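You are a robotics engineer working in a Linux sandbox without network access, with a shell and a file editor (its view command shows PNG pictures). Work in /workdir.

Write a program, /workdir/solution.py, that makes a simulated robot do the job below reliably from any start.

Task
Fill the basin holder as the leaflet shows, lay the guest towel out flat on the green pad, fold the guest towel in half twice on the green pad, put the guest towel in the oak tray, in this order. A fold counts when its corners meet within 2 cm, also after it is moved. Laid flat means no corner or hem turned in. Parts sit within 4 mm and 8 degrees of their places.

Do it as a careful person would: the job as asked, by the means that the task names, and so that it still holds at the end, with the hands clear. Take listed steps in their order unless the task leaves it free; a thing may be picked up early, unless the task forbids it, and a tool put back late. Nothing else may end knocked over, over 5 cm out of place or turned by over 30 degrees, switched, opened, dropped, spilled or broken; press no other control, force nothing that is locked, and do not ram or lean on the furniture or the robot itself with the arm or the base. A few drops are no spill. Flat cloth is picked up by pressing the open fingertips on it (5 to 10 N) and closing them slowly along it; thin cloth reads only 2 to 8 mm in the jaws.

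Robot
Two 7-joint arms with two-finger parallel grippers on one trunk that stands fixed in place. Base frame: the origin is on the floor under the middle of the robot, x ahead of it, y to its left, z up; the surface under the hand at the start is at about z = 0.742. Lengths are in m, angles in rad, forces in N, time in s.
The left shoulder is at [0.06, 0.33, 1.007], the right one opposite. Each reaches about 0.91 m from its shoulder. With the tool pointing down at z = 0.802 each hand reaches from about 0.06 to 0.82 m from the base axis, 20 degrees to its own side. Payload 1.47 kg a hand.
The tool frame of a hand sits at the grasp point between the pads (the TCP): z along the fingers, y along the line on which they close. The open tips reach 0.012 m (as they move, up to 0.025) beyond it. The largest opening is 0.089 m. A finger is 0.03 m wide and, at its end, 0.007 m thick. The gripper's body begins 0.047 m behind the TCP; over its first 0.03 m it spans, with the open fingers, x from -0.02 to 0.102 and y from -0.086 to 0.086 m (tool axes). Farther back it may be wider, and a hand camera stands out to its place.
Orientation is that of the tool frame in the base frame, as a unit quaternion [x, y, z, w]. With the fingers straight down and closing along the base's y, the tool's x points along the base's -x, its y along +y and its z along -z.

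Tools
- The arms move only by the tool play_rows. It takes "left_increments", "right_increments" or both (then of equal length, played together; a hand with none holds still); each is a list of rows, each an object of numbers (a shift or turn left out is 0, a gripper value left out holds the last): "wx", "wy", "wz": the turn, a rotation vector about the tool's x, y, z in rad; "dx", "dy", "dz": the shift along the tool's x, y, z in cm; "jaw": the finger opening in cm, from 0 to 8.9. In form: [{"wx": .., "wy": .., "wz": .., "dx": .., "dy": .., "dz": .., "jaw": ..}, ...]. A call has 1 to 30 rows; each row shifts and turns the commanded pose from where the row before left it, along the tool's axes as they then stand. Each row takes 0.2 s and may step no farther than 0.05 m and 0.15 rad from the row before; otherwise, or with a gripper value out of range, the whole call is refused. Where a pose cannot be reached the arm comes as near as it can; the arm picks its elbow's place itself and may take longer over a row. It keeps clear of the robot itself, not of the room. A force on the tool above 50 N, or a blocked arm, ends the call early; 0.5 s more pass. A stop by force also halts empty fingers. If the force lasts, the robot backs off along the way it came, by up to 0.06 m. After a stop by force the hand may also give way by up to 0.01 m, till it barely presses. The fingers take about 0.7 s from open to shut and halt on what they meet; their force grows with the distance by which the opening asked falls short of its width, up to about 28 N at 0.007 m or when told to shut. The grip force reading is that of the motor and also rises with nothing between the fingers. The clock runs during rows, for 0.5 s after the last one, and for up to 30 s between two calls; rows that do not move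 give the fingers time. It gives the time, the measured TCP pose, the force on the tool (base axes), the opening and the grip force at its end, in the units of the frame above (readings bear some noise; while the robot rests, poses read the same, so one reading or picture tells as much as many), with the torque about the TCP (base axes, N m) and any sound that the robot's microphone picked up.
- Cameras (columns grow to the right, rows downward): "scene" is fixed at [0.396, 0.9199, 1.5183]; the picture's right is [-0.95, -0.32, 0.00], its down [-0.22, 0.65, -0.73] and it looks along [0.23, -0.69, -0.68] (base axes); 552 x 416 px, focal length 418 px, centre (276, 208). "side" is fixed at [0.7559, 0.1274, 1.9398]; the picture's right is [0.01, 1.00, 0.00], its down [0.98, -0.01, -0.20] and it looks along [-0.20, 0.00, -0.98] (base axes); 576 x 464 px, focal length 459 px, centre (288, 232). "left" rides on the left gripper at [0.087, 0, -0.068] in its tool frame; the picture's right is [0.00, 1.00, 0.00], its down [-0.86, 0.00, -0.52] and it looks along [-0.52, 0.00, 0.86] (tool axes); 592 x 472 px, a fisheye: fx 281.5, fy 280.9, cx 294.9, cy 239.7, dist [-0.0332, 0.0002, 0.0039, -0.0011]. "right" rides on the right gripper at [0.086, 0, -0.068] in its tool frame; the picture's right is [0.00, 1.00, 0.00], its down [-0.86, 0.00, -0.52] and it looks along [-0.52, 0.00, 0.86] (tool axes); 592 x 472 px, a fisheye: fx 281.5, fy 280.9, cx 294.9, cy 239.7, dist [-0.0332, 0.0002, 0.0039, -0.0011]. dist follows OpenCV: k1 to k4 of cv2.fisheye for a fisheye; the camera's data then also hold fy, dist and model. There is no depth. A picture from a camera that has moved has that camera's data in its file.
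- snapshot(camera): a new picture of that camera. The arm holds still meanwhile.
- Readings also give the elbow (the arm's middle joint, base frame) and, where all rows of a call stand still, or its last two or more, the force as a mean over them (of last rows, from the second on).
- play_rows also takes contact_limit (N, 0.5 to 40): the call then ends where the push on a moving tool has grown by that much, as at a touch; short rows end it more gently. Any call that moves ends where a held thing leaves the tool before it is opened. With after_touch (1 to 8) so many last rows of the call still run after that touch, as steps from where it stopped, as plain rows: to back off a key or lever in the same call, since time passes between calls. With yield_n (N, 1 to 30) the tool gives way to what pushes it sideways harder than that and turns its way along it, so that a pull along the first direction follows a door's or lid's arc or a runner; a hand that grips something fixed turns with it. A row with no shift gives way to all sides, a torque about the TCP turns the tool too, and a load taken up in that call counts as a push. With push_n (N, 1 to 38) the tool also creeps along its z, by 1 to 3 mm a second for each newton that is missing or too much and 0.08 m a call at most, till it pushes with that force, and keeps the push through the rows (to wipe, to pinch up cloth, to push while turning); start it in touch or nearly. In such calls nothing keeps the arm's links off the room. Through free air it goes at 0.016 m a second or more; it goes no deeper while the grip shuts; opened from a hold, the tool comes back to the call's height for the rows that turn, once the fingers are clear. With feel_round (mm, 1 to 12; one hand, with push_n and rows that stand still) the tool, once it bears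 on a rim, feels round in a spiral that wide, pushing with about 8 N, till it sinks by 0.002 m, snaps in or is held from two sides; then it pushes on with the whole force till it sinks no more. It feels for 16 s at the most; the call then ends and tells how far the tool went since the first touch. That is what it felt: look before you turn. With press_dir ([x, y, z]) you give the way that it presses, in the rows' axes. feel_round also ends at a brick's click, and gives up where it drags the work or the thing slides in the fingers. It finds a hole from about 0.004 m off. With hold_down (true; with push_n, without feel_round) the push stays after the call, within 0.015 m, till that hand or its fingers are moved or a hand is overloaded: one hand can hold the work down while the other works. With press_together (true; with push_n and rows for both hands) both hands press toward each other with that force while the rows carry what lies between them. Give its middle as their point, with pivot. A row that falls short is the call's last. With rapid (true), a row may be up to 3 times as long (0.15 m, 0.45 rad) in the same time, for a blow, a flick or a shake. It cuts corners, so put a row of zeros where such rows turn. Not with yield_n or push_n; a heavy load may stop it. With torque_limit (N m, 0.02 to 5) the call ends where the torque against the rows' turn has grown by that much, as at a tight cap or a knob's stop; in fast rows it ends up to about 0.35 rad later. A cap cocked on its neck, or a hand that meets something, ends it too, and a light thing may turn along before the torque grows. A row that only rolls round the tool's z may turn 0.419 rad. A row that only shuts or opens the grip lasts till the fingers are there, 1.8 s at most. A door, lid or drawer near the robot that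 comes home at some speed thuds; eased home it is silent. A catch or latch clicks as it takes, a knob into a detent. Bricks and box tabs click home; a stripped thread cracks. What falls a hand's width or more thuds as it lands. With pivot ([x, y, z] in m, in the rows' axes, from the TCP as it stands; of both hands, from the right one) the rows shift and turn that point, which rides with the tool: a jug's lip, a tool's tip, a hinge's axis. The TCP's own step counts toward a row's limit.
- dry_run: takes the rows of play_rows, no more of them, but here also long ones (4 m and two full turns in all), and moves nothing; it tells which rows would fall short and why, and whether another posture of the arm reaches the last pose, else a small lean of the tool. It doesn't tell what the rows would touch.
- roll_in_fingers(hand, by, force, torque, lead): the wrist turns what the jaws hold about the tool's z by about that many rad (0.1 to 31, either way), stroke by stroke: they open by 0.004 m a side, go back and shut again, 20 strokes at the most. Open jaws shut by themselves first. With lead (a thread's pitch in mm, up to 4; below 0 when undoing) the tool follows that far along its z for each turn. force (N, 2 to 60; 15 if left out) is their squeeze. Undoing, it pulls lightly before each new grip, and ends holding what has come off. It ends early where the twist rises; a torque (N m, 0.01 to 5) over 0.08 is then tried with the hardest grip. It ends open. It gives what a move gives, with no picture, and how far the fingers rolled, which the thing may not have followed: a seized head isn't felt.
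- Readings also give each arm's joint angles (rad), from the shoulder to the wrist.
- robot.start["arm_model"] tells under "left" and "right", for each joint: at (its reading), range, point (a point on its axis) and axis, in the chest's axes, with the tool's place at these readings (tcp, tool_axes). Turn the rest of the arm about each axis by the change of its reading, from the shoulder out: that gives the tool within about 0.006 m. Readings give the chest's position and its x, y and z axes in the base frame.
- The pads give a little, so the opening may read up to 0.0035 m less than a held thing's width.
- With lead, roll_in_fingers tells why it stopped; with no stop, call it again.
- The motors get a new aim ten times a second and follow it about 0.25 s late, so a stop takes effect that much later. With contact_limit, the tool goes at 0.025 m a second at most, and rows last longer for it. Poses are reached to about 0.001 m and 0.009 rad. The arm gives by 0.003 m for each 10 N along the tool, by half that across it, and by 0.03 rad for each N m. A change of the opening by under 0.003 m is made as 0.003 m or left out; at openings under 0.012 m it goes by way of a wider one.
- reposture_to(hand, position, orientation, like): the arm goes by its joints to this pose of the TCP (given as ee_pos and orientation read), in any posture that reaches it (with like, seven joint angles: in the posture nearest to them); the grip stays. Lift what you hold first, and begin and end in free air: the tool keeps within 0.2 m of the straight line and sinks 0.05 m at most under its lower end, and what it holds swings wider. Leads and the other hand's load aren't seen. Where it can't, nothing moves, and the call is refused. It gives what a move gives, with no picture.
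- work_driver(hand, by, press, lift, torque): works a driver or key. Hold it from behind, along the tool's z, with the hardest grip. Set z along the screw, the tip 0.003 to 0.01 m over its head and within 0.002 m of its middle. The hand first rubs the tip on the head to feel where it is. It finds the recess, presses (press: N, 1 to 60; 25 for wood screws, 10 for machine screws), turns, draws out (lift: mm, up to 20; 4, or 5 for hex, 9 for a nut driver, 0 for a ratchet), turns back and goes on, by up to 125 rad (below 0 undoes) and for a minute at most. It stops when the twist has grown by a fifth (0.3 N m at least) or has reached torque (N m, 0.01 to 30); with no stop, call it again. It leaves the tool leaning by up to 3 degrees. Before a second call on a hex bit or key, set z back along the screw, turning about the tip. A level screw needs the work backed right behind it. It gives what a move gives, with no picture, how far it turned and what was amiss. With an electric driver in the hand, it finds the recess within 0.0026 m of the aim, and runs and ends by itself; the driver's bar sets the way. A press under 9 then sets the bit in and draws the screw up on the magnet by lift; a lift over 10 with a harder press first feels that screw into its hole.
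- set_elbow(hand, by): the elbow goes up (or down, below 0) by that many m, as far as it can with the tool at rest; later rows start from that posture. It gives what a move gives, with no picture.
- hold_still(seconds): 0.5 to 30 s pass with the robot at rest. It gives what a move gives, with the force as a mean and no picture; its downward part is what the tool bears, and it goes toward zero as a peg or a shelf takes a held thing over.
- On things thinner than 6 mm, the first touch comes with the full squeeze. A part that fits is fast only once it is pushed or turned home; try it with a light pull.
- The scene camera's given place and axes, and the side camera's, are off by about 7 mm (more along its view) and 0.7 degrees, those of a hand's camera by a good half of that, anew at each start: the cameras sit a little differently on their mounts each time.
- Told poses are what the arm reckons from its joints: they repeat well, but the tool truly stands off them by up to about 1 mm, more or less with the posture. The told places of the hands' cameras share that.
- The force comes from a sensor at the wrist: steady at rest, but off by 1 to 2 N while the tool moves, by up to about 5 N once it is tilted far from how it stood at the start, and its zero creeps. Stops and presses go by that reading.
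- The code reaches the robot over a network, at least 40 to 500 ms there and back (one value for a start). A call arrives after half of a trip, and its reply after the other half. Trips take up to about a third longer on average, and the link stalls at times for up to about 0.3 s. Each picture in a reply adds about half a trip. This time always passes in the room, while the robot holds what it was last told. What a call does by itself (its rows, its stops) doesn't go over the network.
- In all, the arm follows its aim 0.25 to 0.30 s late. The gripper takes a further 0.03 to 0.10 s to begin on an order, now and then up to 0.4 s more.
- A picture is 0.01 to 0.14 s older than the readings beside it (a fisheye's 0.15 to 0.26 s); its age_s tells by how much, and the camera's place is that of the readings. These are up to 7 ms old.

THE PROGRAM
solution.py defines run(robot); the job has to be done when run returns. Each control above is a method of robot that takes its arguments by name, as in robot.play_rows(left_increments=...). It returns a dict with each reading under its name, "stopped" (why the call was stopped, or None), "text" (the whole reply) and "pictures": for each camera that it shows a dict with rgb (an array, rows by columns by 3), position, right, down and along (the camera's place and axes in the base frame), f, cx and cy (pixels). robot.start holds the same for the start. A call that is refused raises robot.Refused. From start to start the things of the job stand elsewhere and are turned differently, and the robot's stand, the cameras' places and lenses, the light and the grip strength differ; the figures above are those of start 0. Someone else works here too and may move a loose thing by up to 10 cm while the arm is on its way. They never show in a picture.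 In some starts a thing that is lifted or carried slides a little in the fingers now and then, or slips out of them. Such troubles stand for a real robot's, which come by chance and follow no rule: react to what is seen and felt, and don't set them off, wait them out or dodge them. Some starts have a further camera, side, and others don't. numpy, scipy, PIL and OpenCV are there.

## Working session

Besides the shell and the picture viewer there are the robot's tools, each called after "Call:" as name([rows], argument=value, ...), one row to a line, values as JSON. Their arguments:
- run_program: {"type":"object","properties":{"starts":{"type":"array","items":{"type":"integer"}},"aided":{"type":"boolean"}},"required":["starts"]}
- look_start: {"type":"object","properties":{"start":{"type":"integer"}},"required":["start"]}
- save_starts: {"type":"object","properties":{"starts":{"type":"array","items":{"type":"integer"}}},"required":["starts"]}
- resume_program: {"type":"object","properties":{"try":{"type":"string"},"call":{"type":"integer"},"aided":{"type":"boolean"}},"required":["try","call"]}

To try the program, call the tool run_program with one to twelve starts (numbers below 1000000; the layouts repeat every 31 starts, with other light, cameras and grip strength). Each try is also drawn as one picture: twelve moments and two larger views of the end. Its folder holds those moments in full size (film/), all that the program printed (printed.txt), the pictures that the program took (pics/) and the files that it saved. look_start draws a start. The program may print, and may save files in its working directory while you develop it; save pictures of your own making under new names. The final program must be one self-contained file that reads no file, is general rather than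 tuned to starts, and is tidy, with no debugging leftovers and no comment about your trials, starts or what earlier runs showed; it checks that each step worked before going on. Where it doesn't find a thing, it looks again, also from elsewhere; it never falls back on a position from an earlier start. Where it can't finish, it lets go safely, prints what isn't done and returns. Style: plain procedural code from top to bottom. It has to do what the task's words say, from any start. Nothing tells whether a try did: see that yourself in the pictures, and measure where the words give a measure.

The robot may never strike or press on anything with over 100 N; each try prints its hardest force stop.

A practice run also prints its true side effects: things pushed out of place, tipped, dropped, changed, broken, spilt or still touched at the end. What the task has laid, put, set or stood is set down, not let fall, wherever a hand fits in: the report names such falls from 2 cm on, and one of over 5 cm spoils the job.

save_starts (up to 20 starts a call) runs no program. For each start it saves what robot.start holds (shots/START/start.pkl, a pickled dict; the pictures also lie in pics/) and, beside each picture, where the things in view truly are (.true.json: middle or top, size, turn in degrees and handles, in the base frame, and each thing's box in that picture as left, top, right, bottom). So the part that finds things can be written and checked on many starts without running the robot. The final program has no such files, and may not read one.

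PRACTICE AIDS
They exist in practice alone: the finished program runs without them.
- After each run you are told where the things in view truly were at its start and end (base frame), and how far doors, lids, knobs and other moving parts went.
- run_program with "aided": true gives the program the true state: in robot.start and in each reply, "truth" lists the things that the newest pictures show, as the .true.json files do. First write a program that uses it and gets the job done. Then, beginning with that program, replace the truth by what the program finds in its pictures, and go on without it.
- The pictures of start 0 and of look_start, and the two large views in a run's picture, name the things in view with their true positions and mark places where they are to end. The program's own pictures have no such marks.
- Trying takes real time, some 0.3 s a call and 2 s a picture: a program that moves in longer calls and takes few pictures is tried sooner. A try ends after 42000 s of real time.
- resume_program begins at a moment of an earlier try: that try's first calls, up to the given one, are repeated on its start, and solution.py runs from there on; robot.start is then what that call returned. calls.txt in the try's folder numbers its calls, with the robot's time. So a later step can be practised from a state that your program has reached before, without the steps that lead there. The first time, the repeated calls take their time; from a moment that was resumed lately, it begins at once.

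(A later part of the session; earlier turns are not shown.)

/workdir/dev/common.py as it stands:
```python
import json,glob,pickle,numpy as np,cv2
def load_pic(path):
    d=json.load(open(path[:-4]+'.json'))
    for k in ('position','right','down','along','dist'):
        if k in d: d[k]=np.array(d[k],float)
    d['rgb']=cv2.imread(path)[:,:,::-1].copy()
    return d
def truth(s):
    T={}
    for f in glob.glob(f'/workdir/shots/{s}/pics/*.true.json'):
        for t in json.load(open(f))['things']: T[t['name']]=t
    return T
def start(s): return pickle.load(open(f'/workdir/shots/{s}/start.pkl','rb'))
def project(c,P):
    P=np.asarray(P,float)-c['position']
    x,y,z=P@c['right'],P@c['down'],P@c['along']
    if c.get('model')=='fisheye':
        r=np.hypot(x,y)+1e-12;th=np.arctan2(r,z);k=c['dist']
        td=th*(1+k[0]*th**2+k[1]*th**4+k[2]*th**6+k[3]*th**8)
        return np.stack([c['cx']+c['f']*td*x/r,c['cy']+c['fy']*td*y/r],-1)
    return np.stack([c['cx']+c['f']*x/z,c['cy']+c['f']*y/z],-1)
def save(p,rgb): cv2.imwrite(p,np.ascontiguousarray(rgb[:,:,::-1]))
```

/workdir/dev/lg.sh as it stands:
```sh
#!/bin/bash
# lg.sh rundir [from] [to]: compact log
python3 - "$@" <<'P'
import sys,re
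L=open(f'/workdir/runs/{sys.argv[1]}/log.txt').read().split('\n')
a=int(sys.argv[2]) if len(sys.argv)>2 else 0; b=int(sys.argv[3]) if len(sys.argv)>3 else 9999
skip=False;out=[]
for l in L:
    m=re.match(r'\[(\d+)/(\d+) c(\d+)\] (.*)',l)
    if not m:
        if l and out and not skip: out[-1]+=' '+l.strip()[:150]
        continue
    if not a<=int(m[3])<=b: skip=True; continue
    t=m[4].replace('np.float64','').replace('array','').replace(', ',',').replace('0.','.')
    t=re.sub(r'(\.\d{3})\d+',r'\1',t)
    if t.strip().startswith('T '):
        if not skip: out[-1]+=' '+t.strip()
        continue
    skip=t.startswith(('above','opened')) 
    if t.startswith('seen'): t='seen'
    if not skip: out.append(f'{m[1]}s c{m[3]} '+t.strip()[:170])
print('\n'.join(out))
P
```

```bash
cd /workdir; dev/lg.sh 015_start1 0 110; echo; dev/lg.sh 015_start9
```

```text
25s c15 calibrated [677.9,.4,2.8,-.0,-.7,-.2,-1.8,2.5,-1.0,-1.2,.3,3.1,-.0,4.2,1.7] [188,198,146,144,109,108,204,167,88] .181
25s c15 locate basin holder [.628 .32  .741] 3.031 .7 .98
25s c15 locate toothbrush tube [.856 .38  .74 ] .0 .74 .94
25s c15 locate tooth beaker [.555 .472 .74 ] .0 .61 .76
25s c15 locate mouthwash bottle [.698 .47  .74 ] .0 .4 .82
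25s c15 locate hand cream bottle [.474 .45  .74 ] .0 .35 .8
25s c15 locate wrapped soap [.636 .477 .74 ] 1.522 .52 .91
25s c15 stock ERR tube[-1,1,0] beak[-1,1,-1] blue[-2,0,-1] pink[-2,0,-1] soap[-1,-1,0] hold[-2,0,1]
25s c15 plan toothbrush tube .502 [(([.851,.38 ,.819]),(.0),(.500)),(([.726,.309,.829]),(.0),(.500))]
25s c15 plan toothbrush tube .502 [(([.851,.38 ,.819]),(.0),(.500)),(([.726,.309,.829]),(.0),(.500))]
30s c17 again toothbrush tube [-.001 -.002  .   ] 1.0
30s c17 locate tooth beaker [.96  .293 .74 ] .0 .5 .18
30s c17 locate mouthwash bottle [.879 .251 .74 ] .0 .0 .23
30s c17 locate hand cream bottle [.913 .431 .74 ] .0 .0 .27
30s c17 locate wrapped soap [.755 .25  .74 ] 1.520 .03 .21
36s c20 gripped .019 ERR tube[-2,0,0] tilt0 foot.74
40s c24 hold [. . .] [. . .] .0
40s c24 hold ERR tube[-2,-1,0] tilt0 foot.862
40s c24 again basin holder [ .002 -.001  .003] .72
42s c26 hold [. . .] [. . .] .0
42s c26 hold ERR tube[-2,-1,0] tilt0 foot.785
42s c26 again basin holder [ .    -.004  .   ] .89
46s c28 ! play_rows stopped in row 6 (left hand): the force on the tool changed by as much as was asked; the commanded pose now lies on the row's line,as far along as th
46s c28 pushed .016 ERR tube[-2,-1,0] tilt0 foot.77
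59s c29 ! play_rows the left tool went since the first touch: [.004,-.002,-.005]
59s c29 ! play_rows stopped in row 10 (left hand): it sank and bears again,or is held from two sides; the commanded pose is now the measured one
59s c29 felt .011 ERR tube[0,-1,-1] tilt10 foot.764
61s c30 ! play_rows stopped in row 4 (left hand): the force on the tool changed by as much as was asked; the commanded pose now lies on the row's line,as far along as th
65s c34 again basin holder [ .001 -.     .004] .91
65s c34 released ERR tube[3,-2,8] tilt1 foot.748
65s c34 seated? toothbrush tube [-.001  .    -.006] [-.034  .001  .999] .85 .82
65s c34 TROUBLE the toothbrush tube does not sit in its socket
76s c42 locate basin holder [.628 .315 .74 ] 2.995 .58 .97
76s c42 seated? toothbrush tube [ .     .001 -.   ] [-.008  .002  1.   ] .76 .89
76s c42 locate tooth beaker [.312 .236 .74 ] .0 .44 .63
76s c42 locate mouthwash bottle [.698 .469 .74 ] .0 .21 .79
76s c42 seated? mouthwash bottle [ .    -.     .015] [-.05   .045  .998] .48 .0
76s c42 locate hand cream bottle [.474 .45  .74 ] .0 .24 .62
76s c42 seated? hand cream bottle [-.001 -.     .014] [ .047 -.006  .999] .47 .0
76s c42 locate wrapped soap [.636 .477 .74 ] 1.504 .49 .87
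76s c42 stock ERR tube[-1,-1,1] beak[-244,-235,-1] blue? pink? soap[-1,-1,0] hold[-1,0,0]
87s c48 locate basin holder [.628 .315 .741] 2.995 .59 .98
87s c48 seated? toothbrush tube [ .     .001 -.   ] [-.008 -.013  1.   ] .75 .88
87s c48 locate tooth beaker [.315 .286 .74 ] .0 .43 .68
87s c48 locate mouthwash bottle [.698 .469 .74 ] .0 .14 .86
87s c48 seated? mouthwash bottle [.    .    .002] [ .022 -.011  1.   ] .51 .0
87s c48 locate hand cream bottle [.474 .449 .74 ] .0 .28 .82
87s c48 locate wrapped soap [.636 .478 .74 ] 1.511 .42 .86
87s c48 stock ERR tube[0,-1,2] beak[-241,-185,-1] blue? pink[-2,-1,-1] soap[-1,0,0] hold[-1,0,1]
96s c54 locate basin holder [.628 .315 .741] 2.996 .66 .97
96s c54 seated? toothbrush tube [-.     .002 -.001] [-.006 -.011  1.   ] .77 .91
96s c54 locate tooth beaker [.268 .214 .74 ] .0 .41 .68
96s c54 locate mouthwash bottle [.698 .469 .74 ] .0 .3 .81
96s c54 locate hand cream bottle [.474 .449 .74 ] .0 .42 .84
96s c54 locate wrapped soap [.636 .477 .74 ] 1.520 .49 .89
96s c54 stock ERR tube[-1,-1,2] beak[-288,-257,-1] blue[-2,-1,-1] pink[-2,-1,-1] soap[-1,-1,0] hold[-1,0,1]
96s c54 plan tooth beaker .001 [(([.268,.214,.812]),(-.523),(.0)),(([.679,.307,.822]),(.0),(.0))]
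96s c54 plan tooth beaker .001 [(([.268,.214,.812]),(-.523),(.0)),(([.679,.307,.822]),(.0),(.0))]
101s c56 again tooth beaker [.001 .    .   ] .5
101s c56 locate tooth beaker [.217 .04  .74 ] .0 .3 .62
101s c56 locate mouthwash bottle [.224 .15  .74 ] .0 .0 .62
101s c56 locate hand cream bottle [.248 .157 .74 ] .0 .0 .74
101s c56 locate wrapped soap [.389 .32  .74 ] -.174 .2 .58
101s c56 plan tooth beaker .001 [(([.217,.04 ,.812]),(-1.047),(.0)),(([.679,.307,.822]),(.0),(.0))]
104s c58 again tooth beaker [ .004 -.001  .   ] .53
104s c58 locate tooth beaker [ .211 -.006  .74 ] .0 .04 .52
104s c58 TROUBLE the tooth beaker is no longer where it was
115s c66 locate basin holder [.628 .315 .741] 2.995 .58 .96
115s c66 seated? toothbrush tube [-.002  .003 -.   ] [ .018 -.018  1.   ] .76 .9
115s c66 locate tooth beaker [.311 .234 .74 ] .0 .4 .6
115s c66 locate mouthwash bottle [.698 .469 .74 ] .0 .24 .79
115s c66 seated? mouthwash bottle [ .    -.     .015] [-.049  .025  .998] .49 .0
115s c66 locate hand cream bottle [.474 .45  .74 ] .0 .24 .71
115s c66 seated? hand cream bottle [-.001 -.     .015] [.038 .022 .999] .49 .0
115s c66 locate wrapped soap [.636 .477 .74 ] 1.515 .46 .91
115s c66 stock ERR tube[-1,-1,2] beak[-245,-237,-1] blue? pink? soap[-1,-1,0] hold[-1,0,1]
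126s c72 locate basin holder [.628 .315 .74 ] 2.995 .59 .97
126s c72 seated? toothbrush tube [-.001  .002 -.   ] [ .007 -.02   1.   ] .79 .88
126s c72 locate tooth beaker [.876 .334 .74 ] .0 .42 .21
126s c72 seated? tooth beaker [ .     .001 -.   ] [ .021 -.024  1.   ] .3 .0
126s c72 locate mouthwash bottle [.698 .469 .74 ] .0 .13 .85
126s c72 seated? mouthwash bottle [-.     .001 -.006] [ .015 -.017  1.   ] .45 .0
126s c72 locate hand cream bottle [.474 .45  .74 ] .0 .27 .7
126s c72 locate wrapped soap [.636 .478 .74 ] 1.482 .42 .86
126s c72 stock ERR tube[0,-1,1] beak? blue? pink[-2,0,-1] soap[-1,0,0] hold[-1,0,0]
137s c79 locate basin holder [.628 .315 .741] 2.995 .66 .98
137s c79 seated? toothbrush tube [-.     .001 -.001] [-.01  -.006  1.   ] .76 .92
137s c79 locate tooth beaker [.27  .214 .74 ] .0 .41 .65
137s c79 locate mouthwash bottle [.698 .469 .74 ] .0 .29 .83
137s c79 locate hand cream bottle [.475 .45  .74 ] .0 .4 .88
137s c79 locate wrapped soap [.635 .477 .74 ] 1.512 .51 .96
137s c79 stock ERR tube[-1,-1,2] beak[-286,-257,-1] blue[-2,-1,-1] pink[-1,0,-1] soap[-2,-1,0] hold[-1,0,1]
137s c79 plan tooth beaker .001 [(([.27 ,.214,.812]),(-.523),(.0)),(([.679,.308,.822]),(.0),(.0))]
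137s c79 plan tooth beaker .001 [(([.27 ,.214,.812]),(-.523),(.0)),(([.679,.308,.822]),(.0),(.0))]
142s c81 again tooth beaker [ .002 -.001  .   ] .62
142s c81 locate mouthwash bottle [.204 .124 .74 ] .0 .0 .66
142s c81 locate hand cream bottle [.277 .167 .74 ] .0 .0 .53
142s c81 locate wrapped soap [.388 .316 .74 ] .000 .21 .83
147s c84 gripped .000 ERR beak[-284,-258,-1] tilt0 foot.74
147s c84 TROUBLE the fingers missed the tooth beaker
159s c93 locate basin holder [.628 .315 .741] 2.995 .59 .96
159s c93 seated? toothbrush tube [-.     .001 -.   ] [-.01   .002  1.   ] .81 .91
159s c93 locate tooth beaker [.93  .487 .74 ] .0 .4 .29
159s c93 seated? tooth beaker [.006 .001 .003] [-.089 -.015  .996] .41 .0
159s c93 locate mouthwash bottle [.698 .47  .74 ] .0 .25 .8
159s c93 locate hand cream bottle [.474 .45  .74 ] .0 .26 .68
159s c93 locate wrapped soap [.636 .477 .74 ] 1.517 .44 .85
159s c93 stock ERR tube[-1,-1,2] beak? blue[-2,0,-1] pink[-2,0,-1] soap[-1,-1,0] hold[-1,0,1]
170s c99 locate basin holder [.628 .315 .741] 2.995 .58 .98
170s c99 seated? toothbrush tube [-.     .002  .   ] [-.006 -.013  1.   ] .77 .89
170s c99 locate tooth beaker [.307 .283 .74 ] .0 .44 .49
170s c99 locate mouthwash bottle [.698 .47  .74 ] .0 .13 .86
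170s c99 seated? mouthwash bottle [.001 .    .001] [ .015 -.015  1.   ] .42 .0
170s c99 locate hand cream bottle [.474 .45  .74 ] .0 .28 .77
170s c99 locate wrapped soap [.636 .478 .74 ] 1.501 .44 .85
170s c99 stock ERR tube[-1,-1,2] beak[-249,-188,-1] blue? pink[-2,0,-1] soap[-1,0,0] hold[-1,0,1]
179s c105 locate basin holder [.628 .315 .741] 2.995 .65 .97
179s c105 seated? toothbrush tube [-.     .001 -.001] [-.009 -.002  1.   ] .79 .91
179s c105 locate tooth beaker [.27  .214 .74 ] .0 .4 .57
179s c105 locate mouthwash bottle [.698 .47  .74 ] .0 .3 .82
179s c105 locate hand cream bottle [.474 .45  .74 ] .0 .4 .84
179s c105 locate wrapped soap [.635 .478 .74 ] 1.514 .48 .94
179s c105 stock ERR tube[-1,-1,2] beak[-286,-257,-1] blue[-2,0,-1] pink[-2,0,-1] soap[-2,0,0] hold[-1,0,1]
179s c105 plan tooth beaker .001 [(([.27 ,.214,.812]),(-.523),(.0)),(([.679,.308,.822]),(.0),(.0))]
179s c105 plan tooth beaker .001 [(([.27 ,.214,.812]),(-.523),(.0)),(([.679,.308,.822]),(.0),(.0))]
184s c107 again tooth beaker [ .001 -.001  .   ] .48
184s c107 locate tooth beaker [.219 .038 .74 ] .0 .32 .7
184s c107 locate mouthwash bottle [.211 .146 .74 ] .0 .0 .56
184s c107 locate hand cream bottle [.226 .112 .74 ] .0 .0 .69
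184s c107 locate wrapped soap [.39  .315 .74 ] -.163 .21 .62
184s c107 plan tooth beaker .001 [(([.219,.038,.812]),(-1.047),(.0)),(([.679,.308,.822]),(.0),(.0))]
186s c109 again tooth beaker [ .003 -.     .   ] .55
186s c109 locate tooth beaker [ .218 -.007  .74 ] .0 .04 .64
186s c109 TROUBLE the tooth beaker is no longer where it was

30s c15 calibrated [528.1,.5,-2.2,-3.1,1.4,-.8,.6,-2.0,5.9,2.4,-2.7,-4.6,-.1,5.2,-1.0] [164,197,198,201,95,111,143,120,93] .158
30s c15 locate basin holder [.248 .63  .736] 1.569 .58 .42
42s c21 locate basin holder [.246 .658 .736] 1.568 .6 .45
52s c27 locate basin holder [.257 .37  .741] 1.562 .45 .43
52s c27 FAILED the holder was not found
```

```bash
cd /workdir; cat dev/off.py dev/t_see.py dev/mont.py; ls runs/015_start1 runs/015_start1/pics | head -40
```

```text
# offline harness: from off import *  -> S (namespace of the program's parts)
import sys,re,glob,types; sys.path.insert(0,'/workdir/dev')
from common import load_pic,truth,start
from mont import mont
import numpy as np,cv2
np.set_printoptions(precision=4,suppress=True,linewidth=200)
S=types.ModuleType('S')
import os
src=''.join(open(f'/workdir/dev/{n}.py').read() for n in('p0_head','p1_motion','p2_camera','p3_see','p3_holder','p4_towel') if os.path.exists(f'/workdir/dev/{n}.py'))
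S.dbg=lambda *a:None; S.dbg_state=S.dbg_map=S.dbg_fit=S.dbg_truth=S.dbg
exec(compile(src,'S','exec'),S.__dict__)
def setup(s=0,run=None):
    class R: pass
    R.start=start(s if s<40 else s%31); S.wake(R)
    if run:
        v=np.array(eval(re.findall(r'calibrated (\[[^\]]*\])',open(f'/workdir/runs/{run}/log.txt').read())[0]))/1000
        S.known['pad']=v[:3]; S.known['mount']={'left':v[3:9],'right':v[9:15]}
def views(run,hand='left'):
    return [dict(S.view_of(hand,load_pic(f)),file=f[-12:-4]) for f in sorted(glob.glob(f'/workdir/runs/{run}/pics/*_{hand}.png'))]
import sys,time; sys.path.insert(0,'dev')
from off import *
for run,s in(('014_start0',0),('014_start4',4)):
    setup(s,run); Vs=views(run); T=truth(s); cells=S.cells_near(np.array([.62,.38]),.38)
    for n in S.PARTS+[S.HOLDER]:
        t0=time.time(); f=S.locate(n,Vs[:6],cells)
        if f is None: print(n,'none',S.known['last']); continue
        S.known['frames'][n]=f
        print(n,(f[0]-[*T[n]['centre'][:2],.74])*1000,round(np.degrees(S.bearing(f[1][:,0])),1),T[n]['yaw'],np.round(S.known['last'],2),round(time.time()-t0,1))
    for v in Vs[6:9]:
        g,sh=S.fit(S.HOLDER,[v],f,S.on_table(S.HOLDER)); print(' holder close',(g[0]-f[0])*1000,np.degrees(S.bearing(g[1][:,0])),sh)
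    if s==0:
        for i,n in enumerate(S.PARTS):
            for k in (0,1):
                g,sh=S.fit(n,[Vs[9+6*i+k]],S.known['frames'][n],S.on_table(n),(12,8,4,2)); print(' close',n,(g[0]-S.known['frames'][n][0])*1000,np.degrees(S.bearing(g[1][:,0])),sh)
R={}
for s in range(40):
    setup(s); T=truth(s); v=S.view_of('left',start(s)['pictures']['left'])
    for n in S.PARTS+[S.HOLDER]:
        if n not in T: continue
        c=np.array(T[n]['centre']); px=S.project(v,S.on_z(np.array([c[:2]]*2),np.array([.745,.74+S.THINGS[n]['size'][2]])))
        if S.sample(v['free'],px[None]).min()<.9: continue
        f=S.locate(n,[v],cells); e=np.linalg.norm(f[0][:2]-c[:2]) if f else 9
        if n==S.HOLDER and f and abs(S.wrap(S.bearing(f[1][:,0])-np.radians(T[n]['yaw'])))>.1: e=8
        R.setdefault(n,[]).append((s,e,*S.known['last']))
for n,r in R.items():
    r=np.array(r); ok=r[:,1]<.015; print(n,ok.sum(),len(r),np.percentile(r[ok,2:],[0,10,50],axis=0).T.round(2).tolist(),'BAD',r[~ok].round(2).tolist())
import sys, cv2, numpy as np
def mont(files, out, cols=3, scale=1.0, labels=None):
    ims=[]
    for i,f in enumerate(files):
        im=cv2.imread(f) if isinstance(f,str) else f
        if im is None: im=np.zeros((100,100,3),np.uint8)
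        im=cv2.resize(im,None,fx=scale,fy=scale,interpolation=cv2.INTER_AREA if scale<1 else cv2.INTER_CUBIC)
        lab=labels[i] if labels else (f[-34:] if isinstance(f,str) else str(i))
        cv2.putText(im,str(lab),(4,14),0,0.45,(0,0,255),1)
        ims.append(im)
    h=max(i.shape[0] for i in ims); w=max(i.shape[1] for i in ims)
    rows=(len(ims)+cols-1)//cols
    M=np.zeros((rows*h,cols*w,3),np.uint8)
    for k,im in enumerate(ims):
        M[k//cols*h:k//cols*h+im.shape[0],k%cols*w:k%cols*w+im.shape[1]]=im
    cv2.imwrite(out,M)
if __name__=='__main__':
    mont(sys.argv[4:],sys.argv[1],int(sys.argv[2]),float(sys.argv[3]))
runs/015_start1:
calls.txt
film
film.png
joints.txt
log.txt
pics
printed.txt
solution.py

runs/015_start1/pics:
000_left.json
000_left.png
000_right.json
000_right.png
000_scene.json
000_scene.png
000_side.json
000_side.png
005_left.json
005_left.png
006_right.json
006_right.png
009_left.json
009_left.png
010_right.json
010_right.png
014_left.json
014_left.png
016_left.json
016_left.png
019_left.json
019_left.png
022_left.json
022_left.png
030_left.json
030_left.png
033_left.json
033_left.png
043_left.json
```

```bash
cd /workdir; ls runs/015_start9/pics | tr '\n' ' '; cat dev/common.py; python3 dev/mont.py v/a.png 3 0.9 runs/015_start9/pics/0{14,16,19}_left.png runs/015_start1/pics/0{43,46,49}_left.png 2>&1; ls runs/015_start1/pics | grep left.png | tr '\n' ' '
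```

```text
000_left.json 000_left.png 000_right.json 000_right.png 000_scene.json 000_scene.png 000_side.json 000_side.png 005_left.json 005_left.png 006_right.json 006_right.png 009_left.json 009_left.png 010_right.json 010_right.png 014_left.json 014_left.png 016_left.json 016_left.png 019_left.json 019_left.png 022_left.json 022_left.png 024_left.json 024_left.png 027_left.json 027_left.png 029_left.json 029_left.png 032_left.json 032_left.png 034_left.json 034_left.png import json,glob,pickle,numpy as np,cv2
def load_pic(path):
    d=json.load(open(path[:-4]+'.json'))
    for k in ('position','right','down','along','dist'):
        if k in d: d[k]=np.array(d[k],float)
    d['rgb']=cv2.imread(path)[:,:,::-1].copy()
    return d
def truth(s):
    T={}
    for f in glob.glob(f'/workdir/shots/{s}/pics/*.true.json'):
        for t in json.load(open(f))['things']: T[t['name']]=t
    return T
def start(s): return pickle.load(open(f'/workdir/shots/{s}/start.pkl','rb'))
def project(c,P):
    P=np.asarray(P,float)-c['position']
    x,y,z=P@c['right'],P@c['down'],P@c['along']
    if c.get('model')=='fisheye':
        r=np.hypot(x,y)+1e-12;th=np.arctan2(r,z);k=c['dist']
        td=th*(1+k[0]*th**2+k[1]*th**4+k[2]*th**6+k[3]*th**8)
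        return np.stack([c['cx']+c['f']*td*x/r,c['cy']+c['fy']*td*y/r],-1)
    return np.stack([c['cx']+c['f']*x/z,c['cy']+c['f']*y/z],-1)
def save(p,rgb): cv2.imwrite(p,np.ascontiguousarray(rgb[:,:,::-1]))
000_left.png 005_left.png 009_left.png 014_left.png 016_left.png 019_left.png 022_left.png 030_left.png 033_left.png 043_left.png 046_left.png 049_left.png 053_left.png 055_left.png 058_left.png 060_left.png 063_left.png 065_left.png 068_left.png 070_left.png 073_left.png 078_left.png 080_left.png 082_left.png 085_left.png 087_left.png 089_left.png 093_left.png 095_left.png 098_left.png 100_left.png 108_left.png 112_left.png 114_left.png 117_left.png 119_left.png 121_left.png 124_left.png 126_left.png 128_left.png 131_left.png 133_left.png 136_left.png 139_left.png 141_left.png 143_left.png 146_left.png 148_left.png 150_left.png 152_left.png 155_left.png 158_left.png 160_left.png 162_left.png 165_left.png 167_left.png 169_left.png 172_left.png 174_left.png 176_left.png 179_left.png 182_left.png 184_left.png 186_left.png 188_left.png 191_left.png 193_left.png 195_left.png 198_left.png 202_left.png 204_left.png 206_left.png 208_left.png 210_left.png 213_left.png 215_left.png 217_left.png 219_left.png 
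```

View /workdir/v/a.png

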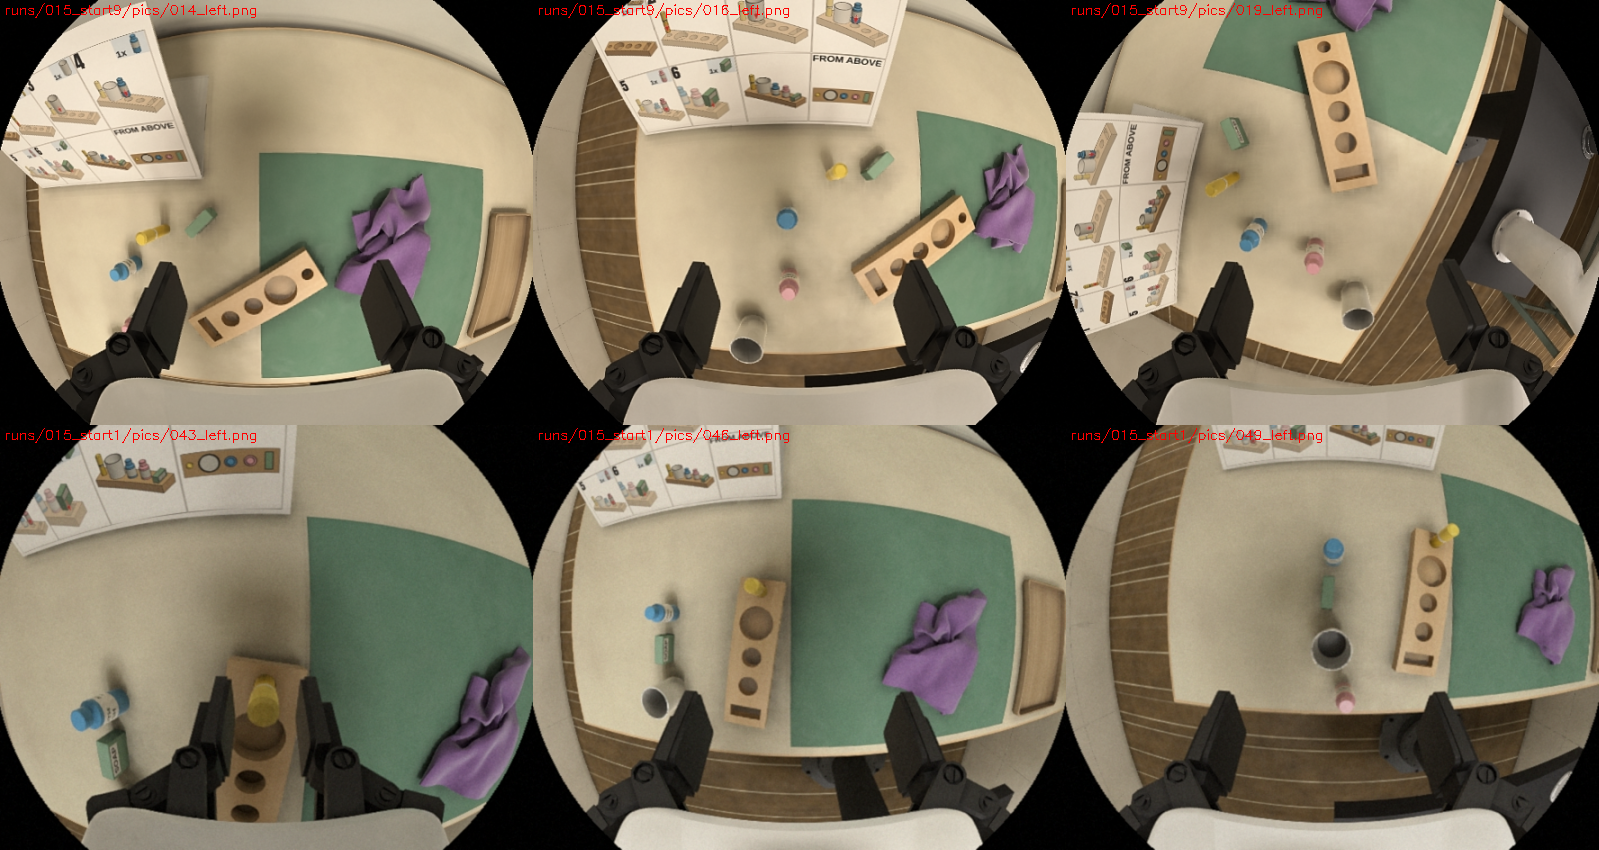

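```bash
cd /workdir; for s in 5 13 18 23 25 29 30; do echo "=== $s"; dev/lg.sh 015_start$s | grep -v -e ' locate ' -e ' plan ' -e 'calibrated' -e "play_rows stopped in row .* changed by as much" -e 'stock' -e 'seated? .* .0$' | cut -c1-120 | sed 's/toothbrush //;s/tooth //;s/basin //;s/ bottle//;s/wrapped //' | head -60; done
```

```text
=== 5
31s c17 again tube [-.    -.001  .   ] .9
36s c20 gripped .019 ERR tube[0,0,0] tilt0 foot.74
40s c24 hold [ .    -.     .001] [-.     .052 -.   ] .93
40s c24 hold ERR tube[0,-1,0] tilt0 foot.862
40s c24 again holder [.001 .    .002] .96
42s c26 hold [ .002 -.001 -.002] [-.     .007  .   ] .82
42s c26 hold ERR tube[0,-1,0] tilt0 foot.784
42s c26 again holder [-. -.  .] .93
46s c28 pushed -.002 ERR tube[1,0,2] tilt0 foot.748
50s c32 again holder [.001 .003 .002] .91
50s c32 released ERR tube[1,2,7] tilt1 foot.748
50s c32 seated? tube [-.001 -.003 -.005] [.009 .017 1.   ] .85 .83
50s c32 TROUBLE the tube does not sit in its socket
59s c39 seated? tube [-.001 -.002 -.004] [.003 .031 1.   ] .77 .93
70s c46 seated? tube [-.001  .003 -.003] [ .    -.018  1.   ] .79 .93
79s c52 seated? tube [ .001  .    -.003] [-.016  .018  1.   ] .78 .92
85s c54 again beaker [ .    -.001  .   ] .87
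90s c57 gripped .054 ERR beak[0,0,-1] tilt0 foot.74
95s c61 hold [-.001  .     .003] [.    .004 .   ] .78
95s c61 hold ERR beak[-1,-1,0] tilt0 foot.862
95s c61 again holder [ .001  .    -.   ] .98
97s c63 hold [ . -. -.] [.    .003 .   ] .87
97s c63 hold ERR beak[-1,-2,-3] tilt0 foot.787
97s c63 again holder [.001 .001 .004] 1.0
101s c65 pushed -.006 ERR beak[-1,-2,-3] tilt0 foot.751
105s c69 again holder [ .     .002 -.001] .92
105s c69 released ERR beak[1,1,4] tilt1 foot.749
105s c69 TROUBLE the beaker does not sit in its socket
132s c88 seated? tube [ .002  .    -.003] [-.024  .01   1.   ] .85 .92
132s c88 seated? beaker [-.001 -.001 -.003] [.014 .025 1.   ] .64 .66
138s c90 again mouthwash [ .001 -.001  .   ] .67
143s c93 gripped .029 ERR blue[0,0,-1] tilt0 foot.74
148s c97 hold [ .001  .    -.002] [ .    -.006 -.   ] 1.0
148s c97 hold ERR blue[-1,-1,0] tilt0 foot.861
148s c97 again holder [ .001 -.    -.001] .98
150s c99 hold [. . .] [. . .] .0
150s c99 hold ERR blue[1,0,2] tilt1 foot.782
150s c99 again holder [ . -. -.] 1.0
154s c101 pushed .000 ERR blue[0,1,2] tilt1 foot.75
158s c105 again holder [-.    -.     .001] .99
158s c105 released ERR blue[0,-1,3] tilt1 foot.75
158s c105 seated? mouthwash [.    .    .002] [.003 .039 .999] .92 .83
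163s c108 again hand cream [ . -.  .] .88
168s c111 gripped .029 ERR pink[-1,0,-1] tilt0 foot.74
173s c115 hold [ .001  .    -.002] [ .    -.022 -.   ] .86
173s c115 hold ERR pink[0,0,0] tilt0 foot.862
173s c115 again holder [-.     .001 -.   ] 1.0
176s c117 hold [. . .] [. . .] .0
176s c117 hold ERR pink[-1,0,0] tilt0 foot.786
176s c117 again holder [-.    -.001  .   ] .97
180s c119 pushed -.001 ERR pink[0,0,0] tilt0 foot.75
184s c123 again holder [.    .001 .   ] 1.0
184s c123 released ERR pink[-1,1,2] tilt1 foot.75
184s c123 seated? hand cream [ .001 -.     .   ] [.006 .024 1.   ] .78 .83
186s c125 again soap [.001 .001 .   ] .73
192s c128 gripped .050 ERR soap[1,1,-1] tilt0 foot.74
196s c132 hold [-.005  .     .   ] [-.    -.091 -.   ] .91
196s c132 hold ERR soap[0,2,0] tilt0 foot.861
196s c132 again holder [ . -. -.] 1.0
199s c134 hold [-.  .  .] [ .    -.006 -.   ] .89
=== 13
52s c29 again tube [-.001 -.001  .   ] .85
57s c32 gripped .019 ERR tube[-3,-1,0] tilt0 foot.74
62s c36 hold [ .001  .    -.001] [-.     .031  .   ] .86
62s c36 hold ERR tube[-2,-1,0] tilt0 foot.861
62s c36 again holder [-.    -.001 -.   ] 1.0
64s c38 hold [.    .    .002] [-.     .076 -.   ] .92
64s c38 hold ERR tube[-2,-1,0] tilt0 foot.784
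64s c38 again holder [-. -.  .] .97
68s c40 pushed -.000 ERR tube[-2,-1,0] tilt0 foot.748
72s c44 again holder [.    .    .001] .98
72s c44 released ERR tube[-1,-1,1] tilt0 foot.748
72s c44 seated? tube [.    .001 .002] [ .009 -.006  1.   ] .82 .83
75s c46 again beaker [-.001 -.001  .   ] .92
80s c49 gripped .054 ERR beak[-2,-1,-1] tilt0 foot.74
86s c53 hold [. . .] [. . .] .0
86s c53 hold ERR beak[-2,-1,0] tilt0 foot.862
86s c53 again holder [ . -. -.] .97
88s c55 hold [. . .] [. . .] .0
88s c55 hold ERR beak[-2,-1,0] tilt0 foot.785
88s c55 again holder [-. -.  .] 1.0
92s c57 pushed -.000 ERR beak[-2,-1,-1] tilt0 foot.748
96s c61 again holder [-.     .     .001] 1.0
96s c61 released ERR beak[-1,-1,1] tilt0 foot.748
96s c61 TROUBLE the beaker does not sit in its socket
127s c81 seated? tube [-. -. -.] [-.01  -.002  1.   ] .8 .85
131s c83 again beaker [ .002 -.001  .   ] .4
131s c83 TROUBLE the beaker is no longer where it was
161s c102 seated? tube [-.  . -.] [-.011 -.006  1.   ] .79 .87
166s c104 again beaker [.002 .    .   ] .35
168s c106 again beaker [-.002  .001  .   ] .58
168s c106 TROUBLE the beaker is no longer where it was
202s c127 seated? tube [ .    -.001 -.   ] [-.013  .005  1.   ] .83 .91
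207s c129 again beaker [ .002 -.001  .   ] .4
207s c129 TROUBLE the beaker is no longer where it was
237s c148 seated? tube [ . -.  .] [-.014 -.001  1.   ] .78 .91
241s c150 again beaker [ .001 -.001  .   ] .44
244s c152 again beaker [-.003  .     .   ] .47
244s c152 TROUBLE the beaker is no longer where it was
278s c173 seated? tube [ .001  .001 -.   ] [-.02  -.014  1.   ] .84 .91
283s c175 again beaker [ .002 -.001  .   ] .5
283s c175 TROUBLE the beaker is no longer where it was
312s c194 seated? tube [.001 .    .   ] [-.019 -.005  1.   ] .82 .91
312s c194 FAILED the beaker could not be put in the holder
=== 18
33s c17 again tube [-.002 -.     .   ] .98
39s c20 gripped .019 ERR tube[-1,1,0] tilt0 foot.74
45s c24 hold [-.002 -.     .004] [ .     .012 -.   ] .9
45s c24 hold ERR tube[-1,0,0] tilt0 foot.862
45s c24 again holder [-. -. -.] .98
47s c26 hold [ .001  .    -.   ] [ .     .009 -.   ] .81
47s c26 hold ERR tube[-3,1,-4] tilt1 foot.79
47s c26 again holder [-. -.  .] .96
51s c28 pushed .015 ERR tube[-3,1,-5] tilt1 foot.771
55s c29 ! play_rows the left tool went since the first touch: [-.001,.001,-.021]
55s c29 ! play_rows stopped in row 10 (left hand): it sank and bears again,or is held from two sides; the commanded pose
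55s c29 felt -.005 ERR tube[-3,1,-5] tilt1 foot.749
59s c33 again holder [-.     .    -.001] .96
59s c33 released ERR tube[0,-1,0] tilt1 foot.749
59s c33 seated? tube [-.001 -.     .001] [.008 .009 1.   ] .8 .82
62s c35 again beaker [-.001 -.001  .   ] .96
69s c38 gripped .054 ERR beak[-1,-1,-1] tilt0 foot.74
74s c42 hold [. . .] [ .     .011 -.   ] .96
74s c42 hold ERR beak[-1,0,-1] tilt0 foot.862
74s c42 again holder [ .    -.     .001] .9
76s c44 hold [-.     .     .001] [.    .006 .   ] 1.0
76s c44 hold ERR beak[-1,0,-1] tilt0 foot.785
76s c44 again holder [-.  . -.] .79
81s c46 pushed -.000 ERR beak[-1,0,0] tilt0 foot.75
86s c50 again holder [ .001  .    -.   ] .76
86s c50 released ERR beak[-1,-1,1] tilt1 foot.749
86s c50 TROUBLE the beaker does not sit in its socket
96s c57 seated? tube [ .003 -.     .001] [-.036  .008  .999] .64 .12
96s c57 seated? tube [ .003 -.     .001] [-.036  .008  .999] .64 .12
107s c63 seated? tube [-.001 -.004  .002] [.002 .066 .998] .82 .55
107s c63 seated? beaker [-.001 -.001 -.001] [.029 .029 .999] .66 .29
112s c65 again beaker [-.002  .003  .   ] .7
118s c68 gripped .053 ERR beak[-2,1,-10] tilt0 foot.749
123s c72 hold [ .001  .    -.009] [ .    .03 -.  ] 1.0
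123s c72 hold ERR beak[-1,0,-10] tilt0 foot.794
123s c72 again holder [ .    -.001 -.   ] .78
128s c74 pushed -.001 ERR beak[-2,1,-1] tilt1 foot.749
132s c78 again holder [ . -.  .] .79
132s c78 released ERR beak[0,0,1] tilt1 foot.749
132s c78 TROUBLE the beaker does not sit in its socket
143s c85 seated? tube [.003 .    .002] [-.025 -.001  1.   ] .58 .13
149s c88 again beaker [-.003  .     .   ] .69
156s c91 gripped .053 ERR beak[-2,1,-11] tilt1 foot.75
161s c95 hold [ .002  .    -.01 ] [ .     .041 -.   ] 1.0
161s c95 hold ERR beak[-2,-1,-10] tilt1 foot.872
161s c95 again holder [-.001  .    -.   ] .74
163s c97 hold [-. -.  .] [. . .] 1.0
163s c97 hold ERR beak[-3,-1,0] tilt3 foot.86
163s c97 again holder [ .001  .001 -.002] .69
166s c99 hold [ . -. -.] [-.     .008 -.   ] 1.0
166s c99 hold ERR beak[-2,0,-1] tilt3 foot.783
166s c99 again holder [ .005 -.001  .001] .71
170s c101 pushed -.004 ERR beak[-2,-1,0] tilt3 foot.748
171s c102 ! play_rows heard: thud
175s c105 again holder [-.001  .001  .001] .73
175s c105 released ERR beak[212,-5,770] tilt89 foot-.011
175s c105 TROUBLE the beaker does not sit in its socket
186s c112 seated? tube [. . .] [-.008  .009  1.   ] .93 .64
191s c114 again beaker [-.001 -.     .   ] .61
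196s c117 gripped .000 ERR beak[170,-208,756] tilt89 foot-.011
=== 23
32s c17 again tube [-.001 -.     .   ] 1.0
38s c20 gripped .018 ERR tube[0,1,0] tilt0 foot.74
43s c24 hold [-.     .001  .001] [.    .018 .   ] 1.0
43s c24 hold ERR tube[-1,0,0] tilt0 foot.86
43s c24 again holder [.001 .    .001] .99
45s c26 hold [-.     .001  .   ] [-.     .017  .   ] 1.0
45s c26 hold ERR tube[0,0,-1] tilt0 foot.783
45s c26 again holder [-.     .001  .001] .95
49s c28 pushed -.004 ERR tube[-1,0,0] tilt0 foot.749
54s c32 again holder [ . -. -.] .96
54s c32 released ERR tube[0,0,4] tilt1 foot.748
54s c32 seated? tube [-.003 -.001  .001] [.055 .017 .998] .97 .83
57s c34 again beaker [. . .] .0
57s c34 TROUBLE the beaker is no longer where it was
68s c42 seated? tube [ .005  .001 -.002] [-.049  .002  .999] .81 .88
74s c44 again beaker [. . .] .0
74s c44 TROUBLE the beaker is no longer where it was
84s c51 seated? tube [ .004  .    -.002] [-.04   .007  .999] .84 .88
89s c53 again beaker [-.001 -.     .   ] .96
95s c56 gripped .054 ERR beak[-1,1,-1] tilt0 foot.74
101s c60 hold [-.002  .001 -.001] [ .    -.017 -.   ] .62
101s c60 hold ERR beak[0,0,-5] tilt1 foot.866
101s c60 again holder [ .    -.    -.002] 1.0
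103s c62 hold [ .002 -.    -.003] [-.     .056 -.   ] 1.0
103s c62 hold ERR beak[0,-1,-5] tilt2 foot.788
103s c62 again holder [-. -.  .] .96
107s c64 pushed -.002 ERR beak[-2,-2,-2] tilt1 foot.749
112s c68 again holder [.001 .002 .002] .98
112s c68 released ERR beak[0,-1,2] tilt1 foot.749
112s c68 TROUBLE the beaker does not sit in its socket
122s c75 seated? tube [ .001 -.001 -.003] [-.001  .005  1.   ] .85 .89
122s c75 seated? beaker [ .001 -.    -.003] [.002 .008 1.   ] .85 .66
128s c77 again mouthwash [-. -.  .] .9
133s c80 gripped .030 ERR blue[-1,0,-1] tilt0 foot.74
138s c84 hold [-.002  .001  .   ] [ .    -.019 -.   ] 1.0
138s c84 hold ERR blue[-1,0,-1] tilt0 foot.862
138s c84 again holder [ .001 -.001 -.002] .98
141s c86 hold [. . .] [. . .] .0
141s c86 hold ERR blue[-1,-2,-1] tilt1 foot.786
141s c86 again holder [-.     .    -.001] 1.0
145s c88 pushed -.000 ERR blue[-1,-2,-1] tilt1 foot.75
150s c92 again holder [-.    -.     .001] .98
150s c92 released ERR blue[0,-3,2] tilt1 foot.75
150s c92 seated? mouthwash [-.     .    -.001] [.014 .022 1.   ] .83 .83
154s c94 again hand cream [-.001 -.     .   ] .87
159s c97 gripped .029 ERR pink[-1,-1,-1] tilt0 foot.74
164s c101 hold [-.004  .001  .002] [ .    -.141  .   ] .85
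164s c101 hold ERR pink[0,0,-1] tilt0 foot.862
164s c101 again holder [. . .] 1.0
167s c103 hold [-.001 -.     .002] [ .     .022 -.   ] .67
167s c103 hold ERR pink[2,0,-2] tilt8 foot.785
167s c103 again holder [-.001 -.    -.001] 1.0
171s c105 pushed .015 ERR pink[2,1,-3] tilt8 foot.766
189s c106 ! play_rows the left tool went since the first touch: [.0,-.000,-.006]
189s c106 felt -.003 ERR pink[2,0,-3] tilt1 foot.75
194s c110 again holder [-.001 -.002  .   ] 1.0
194s c110 released ERR pink[0,-2,0] tilt1 foot.75
194s c110 seated? hand cream [-.002 -.003  .   ] [.028 .057 .998] .89 .83
197s c112 again soap [.001 .001 .   ] .75
203s c115 gripped .050 ERR soap[0,1,-1] tilt0 foot.74
=== 25
54s c29 again tube [ .    -.001  .   ] .85
60s c32 gripped .019 ERR tube[1,1,0] tilt0 foot.74
66s c36 hold [. . .] [. . .] .0
66s c36 hold ERR tube[0,0,2] tilt0 foot.86
66s c36 again holder [-.004  .     .001] .52
72s c38 hold [.    .002 .004] [ .     .094 -.   ] 1.0
72s c38 hold ERR tube[0,0,2] tilt1 foot.861
72s c38 again holder [-.002  .004 -.01 ] .22
72s c38 TROUBLE the holder is no longer where it was
77s c40 hold [ .    -.001  .   ] [.    .006 .   ] 1.0
77s c40 hold ERR tube[-5,0,-1] tilt5 foot.862
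122s c66 again tube [-.     .001  .   ] .95
128s c69 gripped .019 ERR tube[0,1,0] tilt0 foot.742
135s c73 hold [. . .] [. . .] .0
135s c73 hold ERR tube[-1,-1,0] tilt0 foot.861
135s c73 again holder [-.005  .     .   ] .51
141s c75 hold [.    .001 .001] [.    .045 .   ] 1.0
141s c75 hold ERR tube[1,1,0] tilt1 foot.862
141s c75 again holder [ .001  .001 -.004] .27
141s c75 TROUBLE the holder is no longer where it was
147s c77 hold [-.002  .001  .005] [ .    -.001 -.   ] .79
147s c77 hold ERR tube[-1,0,0] tilt0 foot.862
192s c103 again tube [ .    -.001  .   ] .88
198s c106 gripped .019 ERR tube[0,1,0] tilt0 foot.74
204s c110 hold [. . .] [. . .] .0
204s c110 hold ERR tube[0,0,0] tilt0 foot.862
204s c110 again holder [-.005 -.    -.   ] .54
210s c112 hold [-.001  .001  .003] [-.     .033 -.   ] .96
210s c112 hold ERR tube[0,0,0] tilt0 foot.863
210s c112 again holder [-.  . -.] .25
210s c112 TROUBLE the holder is no longer where it was
216s c114 hold [-.001 -.001  .001] [-.    -.004  .   ] .78
216s c114 hold ERR tube[-3,0,-2] tilt2 foot.864
256s c138 FAILED the holder was not found
=== 29
30s c17 again tube [-.    -.001  .   ] .9
35s c20 gripped .019 ERR tube[0,3,-1] tilt1 foot.74
40s c24 hold [-.     .002 -.   ] [-.   -.01 -.  ] .93
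40s c24 hold ERR tube[0,1,-1] tilt1 foot.863
40s c24 again holder [ .    -.001 -.   ] .99
42s c26 hold [-.002  .001  .003] [.    .029 .   ] .96
42s c26 hold ERR tube[-1,0,0] tilt0 foot.785
42s c26 again holder [ . -.  .] 1.0
45s c28 pushed .015 ERR tube[-4,0,-4] tilt2 foot.768
49s c29 ! play_rows the left tool went since the first touch: [-.001,.000,-.020]
49s c29 ! play_rows stopped in row 10 (left hand): it sank and bears again,or is held from two sides; the commanded pose
49s c29 felt -.004 ERR tube[-3,0,-4] tilt2 foot.748
53s c33 again holder [-. -. -.] .98
53s c33 released ERR tube[-1,0,1] tilt0 foot.748
53s c33 seated? tube [-.001 -.     .001] [ .011 -.003  1.   ] .78 .79
56s c35 again beaker [ .001 -.001  .   ] .98
61s c38 gripped .054 ERR beak[0,1,-1] tilt0 foot.74
64s c40 ! play_rows stopped in row 4 (left hand): the held thing left the tool; the commanded pose is now the measured o
64s c40 TROUBLE a move was cut short: stopped in row 4 (left hand): the held thing left the tool; the commanded pose is 
72s c47 seated? tube [ .     .002 -.005] [-.001  .013  1.   ] .56 .08
72s c47 seated? tube [ .     .002 -.005] [-.001  .013  1.   ] .56 .08
82s c53 seated? tube [ .     .    -.008] [-.051  .06   .997] .5 .07
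96s c61 again beaker [. . .] .52
99s c63 again beaker [-.001  .001  .   ] .47
99s c63 TROUBLE the beaker is no longer where it was
108s c70 seated? tube [ .     .004 -.007] [.06  .034 .998] .4 .03
108s c70 seated? beaker [.    .004 .002] [-.02  -.056  .998] .39 .01
119s c76 seated? tube [-.01   .01  -.013] [.013 .011 1.   ] .49 .07
132s c84 again beaker [-.001 -.001  .   ] .53
135s c86 again beaker [. . .] .54
135s c86 TROUBLE the beaker is no longer where it was
145s c93 seated? tube [ .     .001 -.004] [-.004  .025  1.   ] .54 .09
155s c99 seated? tube [-.  . -.] [-.005 -.004  1.   ] .5 .1
168s c107 again beaker [-.    -.001  .   ] .49
171s c109 again beaker [ .    -.001  .   ] .59
171s c109 TROUBLE the beaker is no longer where it was
181s c116 seated? tube [ .002  .001 -.004] [-.049  .003  .999] .41 .1
191s c122 seated? tube [-.005  .     .001] [.116 .    .993] .53 .06
205s c130 again beaker [ . -.  .] .42
208s c132 again beaker [-.  .  .] .56
208s c132 TROUBLE the beaker is no longer where it was
218s c139 seated? tube [ .    -.004 -.002] [-.004  .045  .999] .38 .04
228s c145 seated? tube [-.    -.    -.011] [-.049  .074  .996] .53 .04
242s c153 again beaker [ .    -.002  .   ] .58
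245s c155 again beaker [ .001 -.     .   ] .58
245s c155 TROUBLE the beaker is no longer where it was
257s c163 seated? tube [ .001  .003 -.008] [-.117  .03   .993] .66 .09
269s c170 seated? tube [-.005 -.    -.002] [ .108 -.002  .994] .51 .08
278s c176 FAILED the beaker could not be put in the holder
=== 30
56s c29 again tube [-.001  .     .   ] .95
62s c32 gripped .018 ERR tube[3,1,-1] tilt1 foot.74
68s c36 hold [-.002  .002  .003] [-.    -.014  .   ] .96
68s c36 hold ERR tube[1,0,-1] tilt1 foot.859
68s c36 again holder [ .001 -.     .001] 1.0
71s c38 hold [ .001 -.    -.002] [ .  . -.] 1.0
71s c38 hold ERR tube[-1,-1,-3] tilt0 foot.786
71s c38 again holder [ . -.  .] .98
76s c40 pushed -.006 ERR tube[1,-2,-2] tilt0 foot.748
80s c44 again holder [-.    -.001 -.   ] .97
80s c44 released ERR tube[2,-1,4] tilt1 foot.748
80s c44 seated? tube [-.002 -.001 -.001] [.033 .009 .999] .87 .81
86s c47 again beaker [-.    -.001  .   ] .36
86s c47 TROUBLE the beaker is no longer where it was
98s c54 seated? tube [ .    -.001 -.002] [-.004  .018  1.   ] .73 .91
109s c60 seated? tube [ .002  .001 -.003] [-.027 -.003  1.   ] .76 .9
120s c66 seated? tube [ .001  .001 -.002] [-.012 -.006  1.   ] .82 .9
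126s c68 again beaker [ .    -.001  .   ] .93
132s c71 gripped .055 ERR beak[0,1,-1] tilt0 foot.74
138s c75 hold [-.002  .001  .003] [-.   -.02 -.  ] .72
138s c75 hold ERR beak[1,0,0] tilt0 foot.859
138s c75 again holder [-. -. -.] .93
141s c77 hold [ .003  .    -.003] [-.     .073 -.   ] .96
141s c77 hold ERR beak[-1,0,-3] tilt1 foot.785
141s c77 again holder [-.    -.     .001] .93
145s c79 pushed -.001 ERR beak[-2,-1,0] tilt3 foot.749
150s c83 again holder [ .    -.    -.001] .94
150s c83 released ERR beak[1,-2,2] tilt1 foot.748
150s c83 TROUBLE the beaker does not sit in its socket
182s c102 seated? tube [ .     .001 -.002] [-.01   .001  1.   ] .81 .89
182s c102 seated? beaker [-.     .002 -.002] [ .001 -.013  1.   ] .76 .49
189s c104 again mouthwash [-. -.  .] .83
194s c107 gripped .029 ERR blue[0,1,-1] tilt1 foot.74
201s c111 hold [-.001  .001  .001] [-.    -.005  .   ] 1.0
201s c111 hold ERR blue[1,-1,0] tilt1 foot.86
201s c111 again holder [-.001  .    -.   ] .99
204s c113 hold [-.     .001 -.001] [. . .] 1.0
204s c113 hold ERR blue[1,0,0] tilt0 foot.784
204s c113 again holder [-.  .  .] .95
208s c115 pushed -.001 ERR blue[0,-1,0] tilt0 foot.75
213s c119 again holder [-.001 -.    -.   ] .99
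213s c119 released ERR blue[0,-1,2] tilt1 foot.75
213s c119 seated? mouthwash [-.001 -.     .003] [ .011 -.034  .999] .85 .82
217s c121 again hand cream [ .    -.001  .   ] .87
223s c124 gripped .029 ERR pink[0,1,-1] tilt1 foot.74
229s c128 hold [-.001  .    -.001] [ .    -.018  .   ] .95
229s c128 hold ERR pink[0,-1,-1] tilt1 foot.862
229s c128 again holder [.001 .    .   ] .99
232s c130 hold [-.001  .001 -.   ] [ .    -.009 -.   ] .85
232s c130 hold ERR pink[1,0,0] tilt1 foot.785
232s c130 again holder [-. -.  .] .92
236s c132 pushed -.002 ERR pink[0,0,-1] tilt1 foot.75
242s c136 again holder [ . -. -.] .99
242s c136 released ERR pink[0,0,1] tilt1 foot.75
242s c136 seated? hand cream [-.001 -.     .003] [ .035 -.036  .999] .87 .82
244s c138 again soap [-.    -.001  .   ] .71
251s c141 gripped .049 ERR soap[1,-1,-1] tilt0 foot.74
256s c145 hold [-.    -.    -.002] [ .    -.072 -.   ] .79
256s c145 hold ERR soap[1,-2,0] tilt0 foot.862
256s c145 again holder [ .     .001 -.   ] .98
```

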